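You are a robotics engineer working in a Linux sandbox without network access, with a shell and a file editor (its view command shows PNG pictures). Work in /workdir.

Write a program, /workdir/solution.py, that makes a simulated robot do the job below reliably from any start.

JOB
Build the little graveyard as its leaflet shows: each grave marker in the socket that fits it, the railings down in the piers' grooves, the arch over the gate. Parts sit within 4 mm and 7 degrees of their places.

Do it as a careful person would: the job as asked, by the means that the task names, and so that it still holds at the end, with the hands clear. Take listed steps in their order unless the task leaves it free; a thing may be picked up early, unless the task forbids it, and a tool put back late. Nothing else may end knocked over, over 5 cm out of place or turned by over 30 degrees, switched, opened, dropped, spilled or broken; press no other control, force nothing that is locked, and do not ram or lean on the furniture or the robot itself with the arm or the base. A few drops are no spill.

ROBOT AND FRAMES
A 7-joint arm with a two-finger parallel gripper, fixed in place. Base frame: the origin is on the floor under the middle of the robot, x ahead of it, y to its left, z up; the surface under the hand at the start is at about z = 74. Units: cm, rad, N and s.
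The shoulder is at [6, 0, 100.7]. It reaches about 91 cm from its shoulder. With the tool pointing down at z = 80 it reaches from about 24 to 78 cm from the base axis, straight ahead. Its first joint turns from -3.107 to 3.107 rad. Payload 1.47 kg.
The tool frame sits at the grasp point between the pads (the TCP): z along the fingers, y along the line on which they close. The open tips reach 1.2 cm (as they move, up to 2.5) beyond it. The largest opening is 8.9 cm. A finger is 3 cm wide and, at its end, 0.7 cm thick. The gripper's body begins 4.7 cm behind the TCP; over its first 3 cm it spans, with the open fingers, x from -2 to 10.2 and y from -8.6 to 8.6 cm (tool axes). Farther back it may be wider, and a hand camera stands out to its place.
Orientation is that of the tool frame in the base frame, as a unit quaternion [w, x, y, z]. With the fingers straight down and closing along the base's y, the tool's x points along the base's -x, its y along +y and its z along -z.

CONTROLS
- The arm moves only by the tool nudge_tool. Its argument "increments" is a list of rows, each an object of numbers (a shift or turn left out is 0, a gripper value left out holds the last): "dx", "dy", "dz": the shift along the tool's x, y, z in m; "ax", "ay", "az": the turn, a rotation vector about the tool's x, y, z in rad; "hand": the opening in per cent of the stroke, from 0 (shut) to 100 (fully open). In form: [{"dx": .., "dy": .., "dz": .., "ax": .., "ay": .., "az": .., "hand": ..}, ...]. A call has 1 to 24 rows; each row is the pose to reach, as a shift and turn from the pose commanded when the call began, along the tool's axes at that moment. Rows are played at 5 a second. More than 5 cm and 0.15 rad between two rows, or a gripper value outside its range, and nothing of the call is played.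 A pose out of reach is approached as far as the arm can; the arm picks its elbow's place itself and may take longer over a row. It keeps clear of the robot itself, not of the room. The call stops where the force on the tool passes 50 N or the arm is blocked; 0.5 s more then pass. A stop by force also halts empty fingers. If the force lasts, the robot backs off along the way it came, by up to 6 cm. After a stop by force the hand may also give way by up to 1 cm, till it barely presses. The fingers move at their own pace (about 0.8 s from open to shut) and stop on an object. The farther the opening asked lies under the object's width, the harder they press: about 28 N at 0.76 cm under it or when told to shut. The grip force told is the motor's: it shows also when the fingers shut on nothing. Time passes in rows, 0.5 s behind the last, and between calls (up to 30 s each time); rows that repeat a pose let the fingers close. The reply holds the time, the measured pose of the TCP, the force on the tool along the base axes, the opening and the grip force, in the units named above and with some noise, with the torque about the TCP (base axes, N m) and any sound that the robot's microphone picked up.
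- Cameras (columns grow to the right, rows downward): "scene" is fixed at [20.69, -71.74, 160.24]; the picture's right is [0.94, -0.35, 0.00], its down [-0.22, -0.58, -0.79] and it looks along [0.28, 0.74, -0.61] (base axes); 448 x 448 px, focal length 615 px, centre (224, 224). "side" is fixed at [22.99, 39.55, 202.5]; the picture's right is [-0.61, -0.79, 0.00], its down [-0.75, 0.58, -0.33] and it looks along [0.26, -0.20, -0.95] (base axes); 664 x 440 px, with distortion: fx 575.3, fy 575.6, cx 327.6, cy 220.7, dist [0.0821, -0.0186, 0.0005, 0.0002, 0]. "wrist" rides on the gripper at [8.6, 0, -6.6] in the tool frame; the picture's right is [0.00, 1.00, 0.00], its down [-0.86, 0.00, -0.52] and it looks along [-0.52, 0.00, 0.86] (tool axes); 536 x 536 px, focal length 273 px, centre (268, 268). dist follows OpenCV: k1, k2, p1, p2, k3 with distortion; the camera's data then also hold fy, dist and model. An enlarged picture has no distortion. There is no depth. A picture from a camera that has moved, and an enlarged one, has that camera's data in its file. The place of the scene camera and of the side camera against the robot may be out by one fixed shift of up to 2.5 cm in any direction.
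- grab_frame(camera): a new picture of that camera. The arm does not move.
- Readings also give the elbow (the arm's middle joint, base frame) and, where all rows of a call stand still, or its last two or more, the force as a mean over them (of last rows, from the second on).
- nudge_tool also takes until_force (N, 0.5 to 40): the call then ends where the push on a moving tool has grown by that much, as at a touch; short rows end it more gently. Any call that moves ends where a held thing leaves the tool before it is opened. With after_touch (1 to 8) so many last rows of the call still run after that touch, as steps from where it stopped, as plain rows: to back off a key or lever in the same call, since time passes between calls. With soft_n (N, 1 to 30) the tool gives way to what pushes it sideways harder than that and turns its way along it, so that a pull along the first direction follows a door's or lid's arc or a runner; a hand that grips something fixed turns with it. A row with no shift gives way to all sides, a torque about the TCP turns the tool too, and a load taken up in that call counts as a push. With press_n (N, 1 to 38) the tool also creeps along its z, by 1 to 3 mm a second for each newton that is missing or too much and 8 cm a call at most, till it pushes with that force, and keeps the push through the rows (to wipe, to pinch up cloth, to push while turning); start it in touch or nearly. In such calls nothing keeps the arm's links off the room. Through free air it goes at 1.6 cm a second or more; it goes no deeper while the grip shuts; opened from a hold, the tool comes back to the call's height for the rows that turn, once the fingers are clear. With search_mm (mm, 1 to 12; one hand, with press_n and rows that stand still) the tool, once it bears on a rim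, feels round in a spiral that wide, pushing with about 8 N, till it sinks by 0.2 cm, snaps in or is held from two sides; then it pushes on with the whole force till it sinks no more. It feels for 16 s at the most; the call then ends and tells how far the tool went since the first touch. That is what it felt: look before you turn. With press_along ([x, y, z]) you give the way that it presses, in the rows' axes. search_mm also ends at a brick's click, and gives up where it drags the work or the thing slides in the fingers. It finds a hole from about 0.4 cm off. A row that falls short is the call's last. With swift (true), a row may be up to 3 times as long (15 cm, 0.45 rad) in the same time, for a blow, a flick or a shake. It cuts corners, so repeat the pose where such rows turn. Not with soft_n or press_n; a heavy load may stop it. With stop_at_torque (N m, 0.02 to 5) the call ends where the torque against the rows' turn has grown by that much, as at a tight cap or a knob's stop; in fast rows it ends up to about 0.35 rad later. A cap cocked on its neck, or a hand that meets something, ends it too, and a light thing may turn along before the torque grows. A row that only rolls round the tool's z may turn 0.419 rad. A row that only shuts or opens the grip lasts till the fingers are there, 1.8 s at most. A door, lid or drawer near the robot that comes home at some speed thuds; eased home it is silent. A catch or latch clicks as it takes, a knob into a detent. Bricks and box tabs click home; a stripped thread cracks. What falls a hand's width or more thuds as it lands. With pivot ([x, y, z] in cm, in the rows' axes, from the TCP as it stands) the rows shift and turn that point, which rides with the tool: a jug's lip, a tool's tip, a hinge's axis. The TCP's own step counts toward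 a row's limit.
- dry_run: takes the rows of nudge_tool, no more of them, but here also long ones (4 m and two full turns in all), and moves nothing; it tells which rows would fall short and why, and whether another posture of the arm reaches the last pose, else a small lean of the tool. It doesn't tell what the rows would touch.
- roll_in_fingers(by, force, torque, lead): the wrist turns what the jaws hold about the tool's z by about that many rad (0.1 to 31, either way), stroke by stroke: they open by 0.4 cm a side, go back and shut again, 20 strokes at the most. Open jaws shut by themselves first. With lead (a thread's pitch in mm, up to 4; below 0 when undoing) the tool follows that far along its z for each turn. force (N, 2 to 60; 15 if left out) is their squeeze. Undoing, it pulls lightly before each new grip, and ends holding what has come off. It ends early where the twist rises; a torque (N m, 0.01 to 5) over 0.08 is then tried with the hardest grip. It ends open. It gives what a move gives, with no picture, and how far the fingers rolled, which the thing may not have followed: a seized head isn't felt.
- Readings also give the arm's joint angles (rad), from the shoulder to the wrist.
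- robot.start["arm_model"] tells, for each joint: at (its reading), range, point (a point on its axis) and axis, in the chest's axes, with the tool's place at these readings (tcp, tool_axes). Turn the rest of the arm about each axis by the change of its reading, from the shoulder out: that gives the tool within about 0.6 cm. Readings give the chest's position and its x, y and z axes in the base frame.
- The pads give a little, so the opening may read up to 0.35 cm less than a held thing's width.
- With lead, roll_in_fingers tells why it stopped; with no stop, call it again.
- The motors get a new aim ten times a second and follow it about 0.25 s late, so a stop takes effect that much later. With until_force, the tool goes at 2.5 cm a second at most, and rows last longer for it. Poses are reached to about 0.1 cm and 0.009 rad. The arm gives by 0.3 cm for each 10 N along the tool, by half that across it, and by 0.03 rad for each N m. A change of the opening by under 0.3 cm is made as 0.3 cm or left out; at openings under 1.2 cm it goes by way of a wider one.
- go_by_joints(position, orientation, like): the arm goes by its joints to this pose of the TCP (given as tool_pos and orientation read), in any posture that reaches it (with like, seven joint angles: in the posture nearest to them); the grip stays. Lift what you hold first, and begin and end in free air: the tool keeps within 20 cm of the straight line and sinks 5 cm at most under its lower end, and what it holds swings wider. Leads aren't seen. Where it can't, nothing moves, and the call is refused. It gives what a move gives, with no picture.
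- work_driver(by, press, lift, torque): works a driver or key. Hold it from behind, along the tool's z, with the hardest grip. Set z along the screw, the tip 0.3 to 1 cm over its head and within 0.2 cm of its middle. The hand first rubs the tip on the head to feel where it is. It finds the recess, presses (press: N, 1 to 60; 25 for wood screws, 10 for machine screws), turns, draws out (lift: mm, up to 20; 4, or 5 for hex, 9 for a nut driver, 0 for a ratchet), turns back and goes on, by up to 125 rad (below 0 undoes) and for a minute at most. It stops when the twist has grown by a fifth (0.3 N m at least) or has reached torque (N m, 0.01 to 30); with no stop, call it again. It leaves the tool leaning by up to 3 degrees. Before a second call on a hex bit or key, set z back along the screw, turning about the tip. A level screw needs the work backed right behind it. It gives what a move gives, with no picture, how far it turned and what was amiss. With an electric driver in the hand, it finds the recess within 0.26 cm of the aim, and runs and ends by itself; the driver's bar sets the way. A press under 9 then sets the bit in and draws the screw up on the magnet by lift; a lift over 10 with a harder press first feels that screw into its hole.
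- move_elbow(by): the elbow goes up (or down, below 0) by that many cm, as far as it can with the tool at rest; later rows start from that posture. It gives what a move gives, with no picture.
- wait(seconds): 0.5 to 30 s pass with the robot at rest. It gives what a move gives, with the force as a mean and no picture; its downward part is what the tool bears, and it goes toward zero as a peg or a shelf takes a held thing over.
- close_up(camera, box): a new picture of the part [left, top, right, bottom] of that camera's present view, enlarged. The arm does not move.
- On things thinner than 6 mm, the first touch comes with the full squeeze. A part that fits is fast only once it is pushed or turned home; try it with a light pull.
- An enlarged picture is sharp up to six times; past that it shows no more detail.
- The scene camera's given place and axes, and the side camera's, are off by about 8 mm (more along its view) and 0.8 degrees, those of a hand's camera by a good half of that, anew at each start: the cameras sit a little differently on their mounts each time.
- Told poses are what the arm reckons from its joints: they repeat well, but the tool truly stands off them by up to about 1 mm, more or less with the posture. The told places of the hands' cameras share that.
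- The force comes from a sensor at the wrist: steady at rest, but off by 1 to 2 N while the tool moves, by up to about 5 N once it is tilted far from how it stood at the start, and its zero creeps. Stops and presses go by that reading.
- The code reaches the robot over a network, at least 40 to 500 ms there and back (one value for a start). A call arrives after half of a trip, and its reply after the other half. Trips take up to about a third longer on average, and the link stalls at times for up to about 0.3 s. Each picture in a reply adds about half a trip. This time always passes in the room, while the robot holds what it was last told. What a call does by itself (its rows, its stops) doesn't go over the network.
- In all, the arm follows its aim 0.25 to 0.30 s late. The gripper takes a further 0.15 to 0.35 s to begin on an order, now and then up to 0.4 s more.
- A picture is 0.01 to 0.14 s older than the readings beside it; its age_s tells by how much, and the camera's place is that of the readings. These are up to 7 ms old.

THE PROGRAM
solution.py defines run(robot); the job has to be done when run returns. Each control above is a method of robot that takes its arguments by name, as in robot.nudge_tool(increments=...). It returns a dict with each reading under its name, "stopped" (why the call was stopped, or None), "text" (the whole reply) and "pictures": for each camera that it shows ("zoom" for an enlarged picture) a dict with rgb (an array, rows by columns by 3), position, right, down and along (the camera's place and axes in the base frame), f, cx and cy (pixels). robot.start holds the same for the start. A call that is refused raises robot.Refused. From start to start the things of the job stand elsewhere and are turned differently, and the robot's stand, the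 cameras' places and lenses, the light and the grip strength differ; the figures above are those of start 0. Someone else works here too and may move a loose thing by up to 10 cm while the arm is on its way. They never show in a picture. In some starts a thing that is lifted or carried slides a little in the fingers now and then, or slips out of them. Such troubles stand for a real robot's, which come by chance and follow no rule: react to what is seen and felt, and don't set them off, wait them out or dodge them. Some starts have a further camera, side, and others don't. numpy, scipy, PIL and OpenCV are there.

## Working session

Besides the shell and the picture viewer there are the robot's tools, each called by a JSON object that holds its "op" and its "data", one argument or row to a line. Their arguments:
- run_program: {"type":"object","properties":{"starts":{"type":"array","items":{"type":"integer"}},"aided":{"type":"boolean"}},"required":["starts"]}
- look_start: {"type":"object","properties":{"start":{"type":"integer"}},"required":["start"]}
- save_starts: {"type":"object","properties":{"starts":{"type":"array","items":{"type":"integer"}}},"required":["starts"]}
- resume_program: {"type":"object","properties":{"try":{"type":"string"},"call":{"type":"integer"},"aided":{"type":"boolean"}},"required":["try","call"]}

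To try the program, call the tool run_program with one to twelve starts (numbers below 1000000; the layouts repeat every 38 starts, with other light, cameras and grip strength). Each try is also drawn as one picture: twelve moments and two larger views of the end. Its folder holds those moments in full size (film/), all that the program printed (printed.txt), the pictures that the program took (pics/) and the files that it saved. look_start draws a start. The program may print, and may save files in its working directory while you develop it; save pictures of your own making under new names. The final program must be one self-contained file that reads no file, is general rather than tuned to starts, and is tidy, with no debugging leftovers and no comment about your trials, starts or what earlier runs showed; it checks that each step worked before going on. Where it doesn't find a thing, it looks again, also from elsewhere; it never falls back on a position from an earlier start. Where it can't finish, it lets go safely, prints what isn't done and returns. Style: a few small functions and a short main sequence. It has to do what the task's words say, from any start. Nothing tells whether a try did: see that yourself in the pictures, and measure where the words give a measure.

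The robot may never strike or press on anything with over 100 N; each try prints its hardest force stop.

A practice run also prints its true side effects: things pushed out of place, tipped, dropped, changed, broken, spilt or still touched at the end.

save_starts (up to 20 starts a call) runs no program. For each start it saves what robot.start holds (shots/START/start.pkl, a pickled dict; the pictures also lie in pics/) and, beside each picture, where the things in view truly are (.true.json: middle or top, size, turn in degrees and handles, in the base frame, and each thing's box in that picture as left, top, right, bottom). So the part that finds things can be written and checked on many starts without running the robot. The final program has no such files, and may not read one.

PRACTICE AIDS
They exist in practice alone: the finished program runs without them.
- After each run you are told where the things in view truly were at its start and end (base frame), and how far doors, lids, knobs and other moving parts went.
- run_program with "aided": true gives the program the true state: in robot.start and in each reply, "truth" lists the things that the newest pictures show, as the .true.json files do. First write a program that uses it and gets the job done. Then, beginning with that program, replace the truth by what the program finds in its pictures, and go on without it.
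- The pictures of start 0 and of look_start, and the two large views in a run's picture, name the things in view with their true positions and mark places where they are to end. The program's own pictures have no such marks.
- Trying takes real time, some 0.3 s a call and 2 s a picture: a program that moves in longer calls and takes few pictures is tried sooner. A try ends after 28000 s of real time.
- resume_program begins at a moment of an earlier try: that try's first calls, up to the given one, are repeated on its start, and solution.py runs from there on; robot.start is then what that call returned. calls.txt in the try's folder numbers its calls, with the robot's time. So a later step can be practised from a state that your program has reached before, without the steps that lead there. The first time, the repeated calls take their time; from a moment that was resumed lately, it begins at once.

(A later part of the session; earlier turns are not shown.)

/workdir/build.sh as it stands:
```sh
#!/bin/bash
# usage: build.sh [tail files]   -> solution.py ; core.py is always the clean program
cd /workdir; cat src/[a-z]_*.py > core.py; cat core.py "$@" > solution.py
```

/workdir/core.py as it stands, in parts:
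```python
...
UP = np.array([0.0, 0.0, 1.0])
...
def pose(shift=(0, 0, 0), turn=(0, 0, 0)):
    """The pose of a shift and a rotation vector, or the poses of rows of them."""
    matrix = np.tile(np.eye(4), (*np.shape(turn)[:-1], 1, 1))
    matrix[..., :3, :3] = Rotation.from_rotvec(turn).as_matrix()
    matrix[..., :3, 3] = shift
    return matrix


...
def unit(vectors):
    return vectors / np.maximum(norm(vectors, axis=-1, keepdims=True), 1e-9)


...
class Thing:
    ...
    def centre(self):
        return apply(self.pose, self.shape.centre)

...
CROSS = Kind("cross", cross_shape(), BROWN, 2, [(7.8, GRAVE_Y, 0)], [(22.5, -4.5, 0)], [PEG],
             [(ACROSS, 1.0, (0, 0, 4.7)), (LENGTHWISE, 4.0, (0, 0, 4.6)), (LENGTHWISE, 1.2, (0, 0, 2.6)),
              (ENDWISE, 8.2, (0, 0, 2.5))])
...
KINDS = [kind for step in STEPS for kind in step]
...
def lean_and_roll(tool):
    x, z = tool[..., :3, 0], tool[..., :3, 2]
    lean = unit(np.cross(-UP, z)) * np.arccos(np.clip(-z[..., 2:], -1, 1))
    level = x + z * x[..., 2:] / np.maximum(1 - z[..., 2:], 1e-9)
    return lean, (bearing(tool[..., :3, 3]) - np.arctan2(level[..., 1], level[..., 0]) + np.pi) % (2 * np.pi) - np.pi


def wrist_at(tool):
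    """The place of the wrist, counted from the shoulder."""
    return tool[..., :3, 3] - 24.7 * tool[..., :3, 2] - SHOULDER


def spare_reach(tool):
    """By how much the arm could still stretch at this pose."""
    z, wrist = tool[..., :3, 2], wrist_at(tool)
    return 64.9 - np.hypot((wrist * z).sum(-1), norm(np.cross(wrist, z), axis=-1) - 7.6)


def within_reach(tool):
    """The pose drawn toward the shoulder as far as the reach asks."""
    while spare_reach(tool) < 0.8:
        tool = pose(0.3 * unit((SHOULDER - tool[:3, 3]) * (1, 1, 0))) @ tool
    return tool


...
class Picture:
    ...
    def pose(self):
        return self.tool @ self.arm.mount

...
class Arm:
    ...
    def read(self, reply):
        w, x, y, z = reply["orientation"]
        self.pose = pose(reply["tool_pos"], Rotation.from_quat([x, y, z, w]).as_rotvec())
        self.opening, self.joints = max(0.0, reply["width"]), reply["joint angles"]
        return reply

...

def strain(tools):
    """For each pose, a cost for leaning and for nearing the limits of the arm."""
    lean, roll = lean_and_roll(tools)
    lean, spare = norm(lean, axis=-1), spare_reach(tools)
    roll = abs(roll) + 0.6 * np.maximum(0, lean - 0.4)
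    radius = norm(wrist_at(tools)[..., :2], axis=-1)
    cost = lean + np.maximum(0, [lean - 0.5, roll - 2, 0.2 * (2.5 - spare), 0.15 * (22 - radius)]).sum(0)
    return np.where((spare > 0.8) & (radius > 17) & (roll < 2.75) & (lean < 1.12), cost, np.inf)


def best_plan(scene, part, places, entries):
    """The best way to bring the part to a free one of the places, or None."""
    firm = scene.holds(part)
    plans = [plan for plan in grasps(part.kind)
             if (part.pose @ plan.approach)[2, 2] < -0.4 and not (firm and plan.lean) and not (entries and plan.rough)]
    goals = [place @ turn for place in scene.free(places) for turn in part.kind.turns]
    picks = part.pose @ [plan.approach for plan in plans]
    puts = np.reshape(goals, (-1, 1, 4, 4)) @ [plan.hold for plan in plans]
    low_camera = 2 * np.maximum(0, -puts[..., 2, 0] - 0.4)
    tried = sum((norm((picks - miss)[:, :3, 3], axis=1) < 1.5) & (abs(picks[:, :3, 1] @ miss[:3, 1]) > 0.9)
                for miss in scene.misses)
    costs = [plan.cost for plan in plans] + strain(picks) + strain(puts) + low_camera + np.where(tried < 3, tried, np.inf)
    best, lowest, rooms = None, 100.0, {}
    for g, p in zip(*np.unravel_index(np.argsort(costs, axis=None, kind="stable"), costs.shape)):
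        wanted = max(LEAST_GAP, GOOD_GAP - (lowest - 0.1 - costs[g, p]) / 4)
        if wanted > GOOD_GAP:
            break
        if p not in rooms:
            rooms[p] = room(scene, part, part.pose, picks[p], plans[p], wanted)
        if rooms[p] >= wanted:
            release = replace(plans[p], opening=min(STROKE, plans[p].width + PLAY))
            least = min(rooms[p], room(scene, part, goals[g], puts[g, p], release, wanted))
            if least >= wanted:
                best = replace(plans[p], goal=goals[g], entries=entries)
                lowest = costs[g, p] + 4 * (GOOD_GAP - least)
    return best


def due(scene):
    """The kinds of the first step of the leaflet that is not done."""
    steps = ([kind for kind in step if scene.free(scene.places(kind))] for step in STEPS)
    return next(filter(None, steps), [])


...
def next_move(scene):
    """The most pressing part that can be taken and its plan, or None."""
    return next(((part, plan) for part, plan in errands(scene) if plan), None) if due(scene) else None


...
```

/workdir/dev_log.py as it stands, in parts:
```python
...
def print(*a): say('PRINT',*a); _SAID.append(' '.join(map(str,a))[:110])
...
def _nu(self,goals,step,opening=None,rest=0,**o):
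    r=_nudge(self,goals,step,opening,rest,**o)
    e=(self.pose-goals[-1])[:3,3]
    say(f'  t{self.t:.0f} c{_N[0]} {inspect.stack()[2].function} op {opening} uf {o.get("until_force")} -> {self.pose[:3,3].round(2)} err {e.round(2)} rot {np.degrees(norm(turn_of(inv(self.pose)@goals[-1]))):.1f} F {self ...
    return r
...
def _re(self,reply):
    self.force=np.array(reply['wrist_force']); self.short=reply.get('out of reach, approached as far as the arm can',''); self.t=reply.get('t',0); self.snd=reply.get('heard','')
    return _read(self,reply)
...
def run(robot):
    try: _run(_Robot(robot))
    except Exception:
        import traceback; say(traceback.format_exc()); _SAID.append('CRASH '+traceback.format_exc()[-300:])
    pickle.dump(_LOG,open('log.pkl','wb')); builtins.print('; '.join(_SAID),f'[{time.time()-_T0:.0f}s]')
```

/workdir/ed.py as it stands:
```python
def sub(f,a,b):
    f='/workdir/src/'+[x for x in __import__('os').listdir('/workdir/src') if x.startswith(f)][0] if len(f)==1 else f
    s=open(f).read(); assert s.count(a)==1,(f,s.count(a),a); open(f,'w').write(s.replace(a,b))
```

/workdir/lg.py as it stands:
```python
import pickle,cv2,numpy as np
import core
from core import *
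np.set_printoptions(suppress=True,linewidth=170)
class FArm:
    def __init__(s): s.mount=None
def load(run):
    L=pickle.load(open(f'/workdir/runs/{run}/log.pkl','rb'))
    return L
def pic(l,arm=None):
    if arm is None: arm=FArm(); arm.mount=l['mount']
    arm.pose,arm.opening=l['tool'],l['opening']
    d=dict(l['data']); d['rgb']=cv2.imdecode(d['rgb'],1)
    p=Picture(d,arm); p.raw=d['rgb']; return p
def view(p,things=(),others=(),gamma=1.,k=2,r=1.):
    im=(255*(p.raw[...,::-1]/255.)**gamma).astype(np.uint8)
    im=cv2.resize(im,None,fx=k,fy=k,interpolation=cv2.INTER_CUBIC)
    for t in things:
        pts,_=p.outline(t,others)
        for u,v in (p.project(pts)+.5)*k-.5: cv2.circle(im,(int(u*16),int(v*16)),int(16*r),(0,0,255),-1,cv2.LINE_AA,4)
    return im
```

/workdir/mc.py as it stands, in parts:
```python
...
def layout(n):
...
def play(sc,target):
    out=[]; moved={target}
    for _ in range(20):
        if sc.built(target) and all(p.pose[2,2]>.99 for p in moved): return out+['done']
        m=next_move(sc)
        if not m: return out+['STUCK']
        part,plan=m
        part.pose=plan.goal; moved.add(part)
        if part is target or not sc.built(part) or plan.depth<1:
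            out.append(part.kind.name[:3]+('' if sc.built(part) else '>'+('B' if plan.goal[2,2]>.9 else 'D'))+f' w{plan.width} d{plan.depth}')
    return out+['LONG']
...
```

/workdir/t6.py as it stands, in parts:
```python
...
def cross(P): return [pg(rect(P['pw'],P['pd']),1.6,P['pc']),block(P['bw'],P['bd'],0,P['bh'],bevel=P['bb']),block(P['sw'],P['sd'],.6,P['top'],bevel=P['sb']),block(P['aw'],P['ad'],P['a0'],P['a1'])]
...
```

```bash
cd /workdir && wc -l o1.txt o2.txt; grep -h "STUCK\|LONG" o1.txt o2.txt; head -2 o1.txt; tail -1 o2.txt; python3 - <<'EOF'
from ed import sub
sub('c','''def within_reach(tool):''','''def wrist_twist(tool):
    """About how far the last joint, or the fifth with a margin, is turned at this pose with the elbow up."""
    y, z, forearm = tool[..., :3, 1], tool[..., :3, 2], wrist_at(tool) * (1, 1, 0)
    for _ in range(4):
        axle = unit(np.cross(forearm, z))
        joint = wrist_at(tool) - 7.6 * np.cross(z, axle)
        span, ahead = norm(joint, axis=-1, keepdims=True), unit(joint * (1, 1, 0))
        slope = np.arccos(-joint[..., 2:] / span) - np.arccos(np.minimum(1, (span + 347 / span) / 70.2)) - 0.22
        forearm = ahead * np.sin(slope) - UP * np.cos(slope)
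    fifth, last = [np.arccos(np.clip((axle * axis).sum(-1), -1, 1)) for axis in (np.cross(UP, ahead), -y)]
    return np.maximum(fifth + 0.7, last)


def within_reach(tool):''')
sub('f','''def strain(tools):''','''def strain(tools, most_twist=np.inf):''')
sub('f','''    lean, spare = norm(lean, axis=-1), spare_reach(tools)
    roll = abs(roll) + 0.6 * np.maximum(0, lean - 0.4)
    radius = norm(wrist_at(tools)[..., :2], axis=-1)
    cost = lean + np.maximum(0, [lean - 0.5, roll - 2, 0.2 * (2.5 - spare), 0.15 * (22 - radius)]).sum(0)
    return np.where((spare > 0.8) & (radius > 17) & (roll < 2.75) & (lean < 1.12), cost, np.inf)
''','''    lean, spare, twist = norm(lean, axis=-1), spare_reach(tools), wrist_twist(tools)
    roll = abs(roll) + 0.6 * np.maximum(0, lean - 0.4)
    radius = norm(wrist_at(tools)[..., :2], axis=-1)
    excess = [lean - 0.5, roll - 2, 1.5 * (twist - 2.5), 0.2 * (2.5 - spare), 0.15 * (22 - radius)]
    allowed = (spare > 0.8) & (radius > 17) & (roll < 2.75) & (twist < most_twist) & (lean < 1.12)
    return np.where(allowed, lean + np.maximum(0, excess).sum(0), np.inf)
''')
sub('f','''    costs = [plan.cost for plan in plans] + strain(picks) + strain(puts) + low_camera + np.where(tried < 3, tried, np.inf)
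''','''    costs = [plan.cost for plan in plans] + strain(picks, 2.8) + strain(puts) + low_camera
    costs += np.where(tried < 3, tried, np.inf)
''')
sub('/workdir/mc.py',"""        part.pose=plan.goal; moved.add(part)
""","""        pk,pt=part.pose@plan.approach,plan.goal@plan.hold
        info=f' L{np.degrees(norm(lean_and_roll(pk)[0])):.0f}/{np.degrees(norm(lean_and_roll(pt)[0])):.0f} T{wrist_twist(pk):.1f}/{wrist_twist(pt):.1f} c{pt[2,0]:.1f}'
        part.pose=plan.goal; moved.add(part)
""")
sub('/workdir/mc.py',"d{plan.depth}')","d{plan.depth}'+info)")
EOF
./build.sh; cat > t50.py <<'EOF'
from mc import *
L=load('030_start133')
g,grass,n,parts=[l['scene'] for l in L if 'scene' in l][0]
K={k.name:k for k in KINDS}
sc=layout(19)
for l in L:
    for who,name,b,a,r,o in l.get('fits',[]):
        if who=='confirm' and name=='cross':
            sc=layout(19); c=[p for p in sc.parts if p.kind is CROSS][0]; c.pose=a
            print(c.centre.round(1),play(sc,c))
EOF
export OMP_NUM_THREADS=1; python3 t50.py
```

```text
  11 o1.txt
   7 o2.txt
  18 total
1025 obelisk g [ 56. -13.] at [ 1. 11.] up [ 1. -0.] ['STUCK'] 38s
1058 short pier g [56. -3.] at [ -9. -11.] up [-1.   0.1] ['STUCK'] 1s
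1097 railing g [61.  2.] at [-5. 17.] up [-0.6 -0.8] ['STUCK'] 7s
1175 arch g [56. -3.] at [ 4. 12.] up [ 0.9 -0.4] ['STUCK'] 3s
1004 short pier g [ 56. -13.] at [-1. -4.] up [ 0.5 -0.9] ['sho>D w1.2 d0.55', 'sho w2.0 d0.55', 'done'] 1s
1025 obelisk g [ 56. -13.] at [ 1. 11.] up [ 1. -0.] ['STUCK'] 38s
1197 gate g [56. 17.] at [ 6. 16.] up [-0.8  0.5] ['gat>D w6.25 d0.2', 'gat>B w4.7 d0.17', 'gat>B w4.7 d1.0', 'gat w0.5 d1.0', 'done'] 19s
[ 43.2 -34.7  75.6] ['cro>B w1.0 d1.0 L17/60 T1.0/1.4 c-0.9', 'cro w1.0 d1.0 L0/0 T1.8/1.8 c0.0', 'done']
[ 43.2 -34.7  75.6] ['cro>B w1.0 d1.0 L17/60 T1.0/1.4 c-0.9', 'cro w1.0 d1.0 L0/0 T1.8/1.8 c0.0', 'done']
[ 43.3 -34.7  75.6] ['cro>B w1.0 d1.0 L17/60 T0.9/1.4 c-0.9', 'cro w1.0 d1.0 L0/0 T1.8/1.8 c0.0', 'done']
[ 43.3 -34.7  75.6] ['cro>B w1.0 d1.0 L17/60 T0.9/1.4 c-0.9', 'cro w1.0 d1.0 L0/0 T1.8/1.8 c0.0', 'done']
[44.6 -7.1 75.7] ['cro w1.0 d1.0 L47/30 T2.8/1.4 c-0.5', 'done']
[44.6 -7.1 75.7] ['cro w1.0 d1.0 L47/30 T2.8/1.4 c-0.5', 'done']
[44.6 -7.1 75.7] ['cro w1.0 d1.0 L47/30 T2.8/1.4 c-0.5', 'done']
[44.6 -7.1 75.7] ['cro w1.0 d1.0 L47/30 T2.8/1.4 c-0.5', 'done']
```

```bash
cd /workdir && export OMP_NUM_THREADS=1; (python3 mc.py 1000 1100 > n1.txt 2>&1 & python3 mc.py 1100 1200 > n2.txt 2>&1 & wait); grep -h "STUCK\|LONG\|Error" n1.txt n2.txt; wc -l n1.txt n2.txt
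```

```text
1025 obelisk g [ 56. -13.] at [ 1. 11.] up [ 1. -0.] ['STUCK'] 30s
1058 short pier g [56. -3.] at [ -9. -11.] up [-1.   0.1] ['STUCK'] 1s
1094 headstone g [ 56. -13.] at [-3. 11.] up [-1.   0.1] ['STUCK'] 3s
1097 railing g [61.  2.] at [-5. 17.] up [-0.6 -0.8] ['STUCK'] 5s
1175 arch g [56. -3.] at [ 4. 12.] up [ 0.9 -0.4] ['STUCK'] 4s
  100 n1.txt
  100 n2.txt
  200 total
```

```bash
cd /workdir && python3 - <<'EOF'
import re,collections
C=collections.Counter(); ex={}
n=0
for l in open('n1.txt').read().splitlines()+open('n2.txt').read().splitlines():
    for m in re.finditer(r"'(\w+)(>\w)? w([\d.]+) d([\d.]+) L(\d+)/(\d+) T([\d.]+)/([\d.]+) c(-?[\d.]+)'",l):
        k,t,w,d,l1,l2,t1,t2,c=m.groups(); n+=1
        key=(t or 'A','thin' if k in('rai','gat') else 'stout','Tput>2.8' if float(t2)>2.8 else '','cam<-.55' if float(c)<-.55 else '')
        C[key]+=1; ex.setdefault(key,[]).append(l.split()[0]+':'+m.group(0))
for k,v in sorted(C.items()): print(k,v,ex[k][:3] if k[2] or k[3] else '')
EOF
```

```text
('>B', 'stout', '', '') 39 
('>B', 'stout', '', 'cam<-.55') 10 ["1067:'cro>B w1.2 d0.35 L43/50 T2.4/1.3 c-0.8'", "1074:'cro>B w1.2 d0.35 L43/50 T2.4/1.4 c-0.8'", "1100:'tal>B w2.0 d0.55 L31/60 T2.5/1.4 c-0.9'"]
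('>B', 'thin', '', '') 8 
('>B', 'thin', 'Tput>2.8', '') 42 ["1000:'rai>B w6.5 d0.17 L30/60 T1.6/3.7 c0.9'", "1001:'gat>B w4.7 d0.17 L40/50 T1.6/3.3 c0.8'", "1002:'rai>B w6.5 d0.17 L40/50 T1.8/3.5 c0.8'"]
('>D', 'stout', '', '') 83 
('>D', 'thin', '', '') 39 
('A', 'stout', '', '') 87 
('A', 'stout', '', 'cam<-.55') 22 ["1015:'sho w2.0 d0.55 L50/40 T2.8/0.7 c-0.6'", "1016:'tal w2.0 d0.55 L50/40 T2.8/0.8 c-0.6'", "1019:'tal w2.0 d0.55 L50/40 T2.8/0.7 c-0.6'"]
('A', 'stout', 'Tput>2.8', '') 39 ["1009:'sho w2.0 d0.2 L30/60 T0.9/2.9 c0.9'", "1012:'sho w2.0 d0.55 L30/60 T1.0/3.0 c0.9'", "1013:'hea w3.6 d0.35 L30/60 T1.2/3.7 c0.9'"]
('A', 'thin', '', '') 49 
```

```bash
cd /workdir && export OMP_NUM_THREADS=1; cat > t51.py <<'EOF'
from mc import *
import core
new=core.wrist_twist
for n in range(38):
    res=[]
    for f in (new, lambda t:np.zeros(t.shape[:-2])):
        core.wrist_twist=f
        sc=layout(n); out=[]
        if len(sc.parts)<11: break
        while m:=next_move(sc):
            part,plan=m; pk,pt=part.pose@plan.approach,plan.goal@plan.hold
            out.append(f'{part.kind.name[:3]} w{plan.width} d{plan.depth} L{np.degrees(norm(lean_and_roll(pk)[0])):.0f}/{np.degrees(norm(lean_and_roll(pt)[0])):.0f} T{new(pk):.1f}/{new(pt):.1f}')
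            part.pose=plan.goal
        res.append(out+[bool(due(sc))])
    if res: print(n,len(res[0])-1,res[0][-1],[(a,b) for a,b in zip(*res) if a!=b],flush=True)
    else: print(n,'incomplete truth')
EOF
python3 t51.py; cat dev_drop2.py dev_drop3.py
```

```text
0 11 False []
1 11 False []
2 11 False []
3 11 False []
4 11 False []
5 11 False []
6 11 False []
7 11 False []
8 11 False []
9 11 False []
10 11 False []
11 11 False []
12 11 False []
13 11 False []
14 11 False []
15 11 False []
16 11 False []
17 11 False []
18 11 False []
19 11 False []
20 11 False []
21 11 False []
22 11 False []
23 11 False []
24 11 False []
25 11 False []
26 11 False []
27 11 False []
28 11 False []
29 11 False []
30 11 False []
31 11 False []
32 11 False []
33 11 False [('hea w1.2 d1.0 L30/30 T1.3/2.1', 'hea w3.6 d1.0 L30/30 T1.2/3.8')]
34 11 False []
35 11 False []
36 11 False []
37 11 False []


_put=put; _DR=[]
def put(arm,scene,part,plan):
    """practice only: let go of some parts on their way"""
    if not _DR:
        rng=np.random.default_rng(int(abs(scene.grass).sum()*1e6))
        _DR.extend([rng,[KINDS[i] for i in rng.choice(8,NDROP,replace=False,p=np.array(PDROP)/sum(PDROP))]])
    rng,todo=_DR
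    if part.kind not in todo: return _put(arm,scene,part,plan)
    todo.remove(part.kind)
    top=way_out(scene, plan.goal @ plan.hold, Thing(part.shape, plan.goal))[-1]
    if rng.random()<.25:
        arm.move(pose((*rng.normal(0,.4,2),-rng.uniform(0,5)),(0,0,0))@arm.aimed@pose(turn=rng.normal(0,.05,3)))
    else:
        way=path(arm.aimed,top,3.5); n=rng.integers(len(way))
        poses=way[:n+4]; rows=arm.rows(poses)[:24]
        for r in rows[max(0,min(n,20)-1):]: r['hand']=float(min(100,100*(plan.width+1.5)/STROKE))
        arm.read(arm.robot.nudge_tool(increments=rows)); arm.aimed=arm.pose
    arm.grip(plan.width+1.5)
    raise Trouble('DROP')
NDROP=2; PDROP=[1,1,1,1,1,3,2,1]


_put=put; _DR=[]
def put(arm,scene,part,plan):
    """practice only: let go of some parts low over the graveyard"""
    if not _DR:
        rng=np.random.default_rng(int(abs(scene.grass).sum()*1e6))
        _DR.extend([rng,[KINDS[i] for i in rng.choice(8,NDROP,replace=False,p=np.array(PDROP)/sum(PDROP))]])
    rng,todo=_DR
    if part.kind not in todo: return _put(arm,scene,part,plan)
    todo.remove(part.kind)
    top=way_out(scene, plan.goal @ plan.hold, Thing(part.shape, plan.goal))[-1]
    arm.travel(pose((rng.uniform(3,6),rng.uniform(-4,4),0))@top@pose(turn=rng.normal(0,.12,3)))
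    arm.grip(plan.width+1.5)
    raise Trouble('DROP')
NDROP=2; PDROP=[0,0,0,0,1,2,2,3]
```

```bash
cd /workdir && python3 - <<'EOF'
from ed import sub
sub('/workdir/dev_log.py',"self.force=np.array(reply['wrist_force']);","self.force=np.array(reply['wrist_force']); self.elbow=reply['elbow']; _EL.append(reply['elbow'][2]);")
sub('/workdir/dev_log.py',"_N=[0];","_N=[0]; _EL=[];")
sub('/workdir/dev_log.py',"q3567 {np.array(self.joints)[[2,4,5,6]].round(1)}'","q3567 {np.array(self.joints)[[2,4,5,6]].round(1)} el {self.elbow[2]:.0f}'")
sub('/workdir/dev_log.py',"builtins.print('; '.join(_SAID),f'[{time.time()-_T0:.0f}s]')","builtins.print('; '.join(_SAID),f'elbow {min(_EL)} [{time.time()-_T0:.0f}s]')")
EOF
./build.sh dev_log.py dev_drop2.py; python3 -c "import solution"
```

```text
(no output)
```

{"op": "run_program", "data": {
  "starts": [133,57,33,61,62,63],
  "aided": true
}}

```text
start 133: the program ran to its end; ended at 212 s after 84 calls; force stops 0; side effects: gy spire is still touched; picture: runs/031_start133/film.png
truly, at the start (base frame, cm): short corner pier middle [56.3, 12.5, 79.0], turned -90.0 degrees; tall gate pier middle [65.8, 20.5, 80.3], turned 0.0 degrees; tall gate pier middle [65.3, -26.5, 80.3], turned -90.0 degrees; short corner pier middle [56.8, 20.0, 79.0], turned 0.0 degrees; fence railing middle [74.3, 13.5, 77.4], turned -90.0 degrees; fence railing middle [74.3, 1.5, 77.4], turned -90.0 degrees; graveyard gate middle [74.3, -9.5, 78.6], turned -90.0 degrees; gate arch middle [77.7, -1.9, 78.0], turned 96.0 degrees; round headstone middle [72.2, -31.4, 78.3], turned 103.0 degrees; pointed obelisk middle [65.3, 11.5, 79.8], turned -60.0 degrees; grave cross middle [43.2, -34.7, 75.6], turned 140.0 degrees;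 graveyard ground middle [60.8, -8.0, 76.2], turned -90.0 degrees
truly, at the end (base frame, cm): short corner pier middle [56.3, 12.5, 79.0], turned -90.0 degrees; tall gate pier middle [65.8, 20.5, 80.3], turned 0.0 degrees; tall gate pier middle [65.3, -26.5, 80.3], turned -90.0 degrees; short corner pier middle [56.8, 20.0, 79.0], turned 0.0 degrees; fence railing middle [74.3, 13.5, 77.4], turned -90.0 degrees; fence railing middle [74.3, 1.5, 77.4], turned -90.0 degrees; graveyard gate middle [74.3, -9.5, 78.6], turned -90.0 degrees; gate arch middle [77.7, -1.9, 78.0], turned 96.0 degrees; round headstone middle [72.2, -31.4, 78.3], turned 103.0 degrees; pointed obelisk middle [65.2, 11.6, 92.9], turned -60.0 degrees; grave cross middle [43.2, -34.7, 75.6], turned 140.0 degrees; graveyard ground middle [60.8, -8.0, 76.2], turned -90.0 degrees; little graveyard board middle [66.8, -8.0, 75.0], turned -90.0 degrees; little graveyard leaflet middle [94.4, -7.3, 87.3], turned -91.0 degrees
solution.py:1471: RuntimeWarning: overflow encountered in cast
  rng=np.random.default_rng(int(abs(scene.grass).sum()*1e6))
S11/0; OBE; CRASH 1335, in build
    put(arm, scene, part, plan)
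    ~~~^^^^^^^^^^^^^^^^^^^^^^^^
  File "solution.py", line 1471, in put
    rng=np.random.default_rng(int(abs(scene.grass).sum()*1e6))
                              ~~~^^^^^^^^^^^^^^^^^^^^^^^^^^^^
OverflowError: cannot convert float infinity to integer
 elbow 114.8 [163s]

start 57: the program ran to its end; ended at 249 s after 94 calls; force stops 0; side effects: gy spire is still touched; picture: runs/031_start57/film.png
truly, at the start (base frame, cm): short corner pier middle [56.3, 12.5, 79.0], turned -90.0 degrees; tall gate pier middle [65.8, 20.5, 80.3], turned 0.0 degrees; tall gate pier middle [65.3, -26.5, 80.3], turned -90.0 degrees; short corner pier middle [56.8, 20.0, 79.0], turned 0.0 degrees; fence railing middle [74.3, 13.5, 77.4], turned -90.0 degrees; fence railing middle [74.3, 1.5, 77.4], turned -90.0 degrees; graveyard gate middle [74.3, -9.5, 78.6], turned -90.0 degrees; gate arch middle [77.7, -1.9, 78.0], turned 96.0 degrees; round headstone middle [72.2, -31.4, 78.3], turned 103.0 degrees; pointed obelisk middle [65.3, 11.5, 79.8], turned -60.0 degrees; grave cross middle [43.2, -34.7, 75.6], turned 140.0 degrees; graveyard ground middle [60.8, -8.0, 76.2], turned -90.0 degrees; little graveyard board middle [66.8, -8.0, 75.0], turned -90.0 degrees
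truly, at the end (base frame, cm): short corner pier middle [56.3, 12.5, 79.0], turned -90.0 degrees; tall gate pier middle [65.8, 20.5, 80.3], turned 0.0 degrees; tall gate pier middle [65.3, -26.5, 80.3], turned -90.0 degrees; short corner pier middle [56.8, 20.0, 79.0], turned 0.0 degrees; fence railing middle [74.3, 13.5, 77.4], turned -90.0 degrees; fence railing middle [74.3, 1.5, 77.4], turned -90.0 degrees; graveyard gate middle [74.3, -9.5, 78.6], turned -90.0 degrees; gate arch middle [77.7, -1.9, 78.0], turned 96.0 degrees; round headstone middle [72.2, -31.4, 78.3], turned 103.0 degrees; pointed obelisk middle [65.3, 11.5, 93.0], turned -60.0 degrees; grave cross middle [43.2, -34.7, 75.6], turned 140.0 degrees; graveyard ground middle [60.8, -8.0, 76.2], turned -90.0 degrees; little graveyard board middle [66.8, -8.0, 75.0], turned -90.0 degrees; little graveyard leaflet middle [94.4, -7.3, 87.3], turned -91.0 degrees
solution.py:1471: RuntimeWarning: overflow encountered in cast
  rng=np.random.default_rng(int(abs(scene.grass).sum()*1e6))
S11/0; OBE; CRASH 1335, in build
    put(arm, scene, part, plan)
    ~~~^^^^^^^^^^^^^^^^^^^^^^^^
  File "solution.py", line 1471, in put
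    rng=np.random.default_rng(int(abs(scene.grass).sum()*1e6))
                              ~~~^^^^^^^^^^^^^^^^^^^^^^^^^^^^
OverflowError: cannot convert float infinity to integer
 elbow 114.61 [171s]

start 33: the program ran to its end; ended at 279 s after 120 calls; force stops 0; side effects: gy cross is still touched; picture: runs/031_start33/film.png
truly, at the start (base frame, cm): short corner pier middle [56.3, 12.5, 79.0], turned -90.0 degrees; tall gate pier middle [65.8, 20.5, 80.3], turned 0.0 degrees; tall gate pier middle [65.3, -26.5, 80.3], turned -90.0 degrees; short corner pier middle [56.8, 20.0, 79.0], turned 0.0 degrees; fence railing middle [74.3, 13.5, 77.4], turned -90.0 degrees; fence railing middle [74.3, 1.5, 77.4], turned -90.0 degrees; graveyard gate middle [74.3, -9.5, 78.6], turned -90.0 degrees; gate arch middle [80.6, -8.6, 78.0], turned -91.0 degrees; round headstone middle [73.5, -40.3, 78.3], turned -83.0 degrees; pointed obelisk middle [62.9, 10.1, 79.8], turned -118.0 degrees; grave cross middle [47.1, -29.0, 78.1], turned 108.0 degrees
truly, at the end (base frame, cm): short corner pier middle [56.3, 12.5, 79.0], turned -90.0 degrees; tall gate pier middle [65.8, 20.5, 80.3], turned 0.0 degrees; tall gate pier middle [65.3, -26.5, 80.3], turned -90.0 degrees; short corner pier middle [56.8, 20.0, 79.0], turned 0.0 degrees; fence railing middle [74.3, 13.5, 77.4], turned -90.0 degrees; fence railing middle [74.3, 1.5, 77.4], turned -90.0 degrees; graveyard gate middle [74.3, -9.5, 78.6], turned -90.0 degrees; gate arch middle [80.6, -8.6, 78.0], turned -91.0 degrees; round headstone middle [73.5, -40.3, 78.3], turned -83.0 degrees; pointed obelisk middle [62.9, 10.1, 79.8], turned -118.0 degrees; grave cross middle [47.1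, -29.0, 92.2], turned 108.0 degrees; graveyard ground middle [60.8, -8.0, 76.2], turned -90.0 degrees; tea towel middle [59.8, -55.3, 76.0], its own corners [[59.1, -68.6, 74.1], [65.7, -57.1, 74.2], [54.1, -44.8, 74.1], [57.0, -63.8, 75.9]], 23% lying open; little graveyard board middle [66.8, -8.0, 75.0], turned -90.0 degrees
solution.py:1471: RuntimeWarning: overflow encountered in cast
  rng=np.random.default_rng(int(abs(scene.grass).sum()*1e6))
S11/0; CRO; CRASH 1335, in build
    put(arm, scene, part, plan)
    ~~~^^^^^^^^^^^^^^^^^^^^^^^^
  File "solution.py", line 1471, in put
    rng=np.random.default_rng(int(abs(scene.grass).sum()*1e6))
                              ~~~^^^^^^^^^^^^^^^^^^^^^^^^^^^^
OverflowError: cannot convert float infinity to integer
 elbow 114.69 [205s]

start 61: the program ran to its end; ended at 247 s after 101 calls; force stops 0; side effects: gy cross is still touched; picture: runs/031_start61/film.png
truly, at the start (base frame, cm): short corner pier middle [51.3, 27.5, 79.0], turned -90.0 degrees; tall gate pier middle [60.8, 35.5, 80.3], turned 0.0 degrees; tall gate pier middle [60.3, -11.5, 80.3], turned -90.0 degrees; short corner pier middle [51.8, 35.0, 79.0], turned 0.0 degrees; fence railing middle [69.3, 28.5, 77.4], turned -90.0 degrees; fence railing middle [69.3, 16.5, 77.4], turned -90.0 degrees; graveyard gate middle [69.3, 5.5, 78.6], turned -90.0 degrees; gate arch middle [73.8, -6.8, 78.0], turned -110.0 degrees; round headstone middle [74.6, -18.8, 78.3], turned 169.0 degrees; pointed obelisk middle [74.9, 21.8, 79.8], turned 54.0 degrees; grave cross middle [40.7, 10.4, 78.1], turned 116.0 degrees; graveyard ground middle [55.8, 7.0, 76.2], turned -90.0 degrees; little graveyard board middle [61.8, 7.0, 75.0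], turned -90.0 degrees
truly, at the end (base frame, cm): short corner pier middle [51.3, 27.5, 79.0], turned -90.0 degrees; tall gate pier middle [60.8, 35.5, 80.3], turned 0.0 degrees; tall gate pier middle [60.3, -11.5, 80.3], turned -90.0 degrees; short corner pier middle [51.8, 35.0, 79.0], turned 0.0 degrees; fence railing middle [69.3, 28.5, 77.4], turned -90.0 degrees; fence railing middle [69.3, 16.5, 77.4], turned -90.0 degrees; graveyard gate middle [69.3, 5.5, 78.6], turned -90.0 degrees; gate arch middle [73.8, -6.8, 78.0], turned -110.0 degrees; round headstone middle [74.6, -18.8, 78.3], turned 169.0 degrees; pointed obelisk middle [74.9, 21.8, 79.8], turned 54.0 degrees; grave cross middle [40.7, 10.4, 92.2], turned 116.0 degrees; graveyard ground middle [55.8, 7.0, 76.2], turned -90.0 degrees; little graveyard board middle [61.8, 7.0, 75.0], turned -90.0 degrees
solution.py:1471: RuntimeWarning: overflow encountered in cast
  rng=np.random.default_rng(int(abs(scene.grass).sum()*1e6))
S11/0; CRO; CRASH 1335, in build
    put(arm, scene, part, plan)
    ~~~^^^^^^^^^^^^^^^^^^^^^^^^
  File "solution.py", line 1471, in put
    rng=np.random.default_rng(int(abs(scene.grass).sum()*1e6))
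                              ~~~^^^^^^^^^^^^^^^^^^^^^^^^^^^^
OverflowError: cannot convert float infinity to integer
 elbow 115.0 [180s]

start 62: the program ran to its end; ended at 222 s after 84 calls; force stops 0; side effects: gy spire is still touched; picture: runs/031_start62/film.png
truly, at the start (base frame, cm): short corner pier middle [51.3, 17.5, 79.0], turned -90.0 degrees; tall gate pier middle [60.8, 25.5, 80.3], turned 0.0 degrees; tall gate pier middle [60.3, -21.5, 80.3], turned -90.0 degrees; short corner pier middle [51.8, 25.0, 79.0], turned 0.0 degrees; fence railing middle [69.3, 18.5, 77.4], turned -90.0 degrees; fence railing middle [69.3, 6.5, 77.4], turned -90.0 degrees; graveyard gate middle [69.3, -4.5, 78.6], turned -90.0 degrees; gate arch middle [74.5, -15.6, 78.0], turned 100.0 degrees; round headstone middle [69.3, -28.9, 78.3], turned -65.0 degrees; pointed obelisk middle [60.3, 16.5, 79.8], turned -60.0 degrees; grave cross middle [50.9, -33.9, 79.0], turned 179.0 degrees; tea towel middle [54.8, -50.3, 76.0], its own corners [[54.2, -63.5, 74.1], [60.8, -52.1, 74.2], [49.1, -39.8, 74.1], [52.1, -58.7, 75.9]], 23% lying open; graveyard ground middle [55.8, -3.0, 76.2], turned -90.0 degrees
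truly, at the end (base frame, cm): short corner pier middle [51.3, 17.5, 79.0], turned -90.0 degrees; tall gate pier middle [60.8, 25.5, 80.3], turned 0.0 degrees; tall gate pier middle [60.3, -21.5, 80.3], turned -90.0 degrees; short corner pier middle [51.8, 25.0, 79.0], turned 0.0 degrees; fence railing middle [69.3, 18.5, 77.4], turned -90.0 degrees; fence railing middle [69.3, 6.5, 77.4], turned -90.0 degrees; graveyard gate middle [69.3, -4.5, 78.6], turned -90.0 degrees; gate arch middle [74.5, -15.6, 78.0], turned 100.0 degrees; round headstone middle [69.3, -28.9, 78.3], turned -65.0 degrees; pointed obelisk middle [60.3, 16.5, 93.0], turned -60.0 degrees; grave cross middle [50.9, -33.9, 79.0], turned 179.0 degrees; graveyard ground middle [55.8, -3.0, 76.2], turned -90.0 degrees; little graveyard board middle [61.8, -3.0, 75.0], turned -90.0 degrees; little graveyard leaflet middle [89.7, 8.8, 87.3], turned -89.0 degrees
solution.py:1471: RuntimeWarning: overflow encountered in cast
  rng=np.random.default_rng(int(abs(scene.grass).sum()*1e6))
S11/0; OBE; CRASH 1335, in build
    put(arm, scene, part, plan)
    ~~~^^^^^^^^^^^^^^^^^^^^^^^^
  File "solution.py", line 1471, in put
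    rng=np.random.default_rng(int(abs(scene.grass).sum()*1e6))
                              ~~~^^^^^^^^^^^^^^^^^^^^^^^^^^^^
OverflowError: cannot convert float infinity to integer
 elbow 115.19 [166s]

start 63: the program ran to its end; ended at 234 s after 96 calls; force stops 0; side effects: gy cross is still touched; picture: runs/031_start63/film.png
truly, at the start (base frame, cm): short corner pier middle [51.3, 17.5, 79.0], turned -90.0 degrees; tall gate pier middle [60.8, 25.5, 80.3], turned 0.0 degrees; tall gate pier middle [60.3, -21.5, 80.3], turned -90.0 degrees; short corner pier middle [51.8, 25.0, 79.0], turned 0.0 degrees; fence railing middle [69.3, 18.5, 77.4], turned -90.0 degrees; fence railing middle [69.3, 6.5, 77.4], turned -90.0 degrees; graveyard gate middle [69.3, -4.5, 78.6], turned -90.0 degrees; gate arch middle [73.2, -22.2, 78.0], turned -119.0 degrees; round headstone middle [66.4, -29.4, 78.3], turned -159.0 degrees; pointed obelisk middle [73.1, 2.1, 79.8], turned 16.0 degrees; grave cross middle [55.3, -21.7, 79.0], turned 136.0 degrees; graveyard ground middle [55.8, -3.0, 76.2], turned -90.0 degrees; tea towel middle [54.8, -50.3, 76.0], its own corners [[54.2, -63.5, 74.1], [60.8, -52.1, 74.2], [49.1, -39.8, 74.1], [52.1, -58.7, 75.9]], 23% lying open; little graveyard board middle [61.8, -3.0, 75.0], turned -90.0 degrees
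truly, at the end (base frame, cm): short corner pier middle [51.3, 17.5, 79.0], turned -90.0 degrees; tall gate pier middle [60.8, 25.5, 80.3], turned 0.0 degrees; tall gate pier middle [60.3, -21.5, 80.3], turned -90.0 degrees; short corner pier middle [51.8, 25.0, 79.0], turned 0.0 degrees; fence railing middle [69.3, 18.5, 77.4], turned -90.0 degrees; fence railing middle [69.3, 6.5, 77.4], turned -90.0 degrees; graveyard gate middle [69.3, -4.5, 78.6], turned -90.0 degrees; gate arch middle [73.2, -22.2, 78.0], turned -119.0 degrees; round headstone middle [66.4, -29.4, 78.3], turned -159.0 degrees; pointed obelisk middle [73.1, 2.1, 79.8], turned 16.0 degrees; grave cross middle [55.3, -21.6, 92.3], turned 136.0 degrees; graveyard ground middle [55.8, -3.0, 76.2], turned -90.0 degrees; little graveyard board middle [61.8, -3.0, 75.0], turned -90.0 degrees; tea towel middle [54.8, -50.3, 76.0], its own corners [[54.2, -63.5, 74.1], [60.8, -52.1, 74.2], [49.1, -39.8, 74.1], [52.1, -58.7, 75.9]], 23% lying open; little graveyard leaflet middle [89.7, -3.1, 87.3], turned -91.0 degrees
solution.py:1471: RuntimeWarning: overflow encountered in cast
  rng=np.random.default_rng(int(abs(scene.grass).sum()*1e6))
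S11/0; CRO; CRASH 1335, in build
    put(arm, scene, part, plan)
    ~~~^^^^^^^^^^^^^^^^^^^^^^^^
  File "solution.py", line 1471, in put
    rng=np.random.default_rng(int(abs(scene.grass).sum()*1e6))
                              ~~~^^^^^^^^^^^^^^^^^^^^^^^^^^^^
OverflowError: cannot convert float infinity to integer
 elbow 115.49 [180s]
```

```bash
cd /workdir && sed -i 's/abs(scene.grass).sum()/abs(scene.grass.astype(float)).sum()/' dev_drop2.py dev_drop3.py && python3 - <<'EOF'
from ed import sub
sub('a','except (Trouble, robot.Refused) as trouble:','except (Trouble, robot.Refused, ValueError) as trouble:')
EOF
./build.sh dev_log.py dev_drop2.py; python3 -c "import solution"; rm -rf runs/031_*
```

```text
(no output)
```

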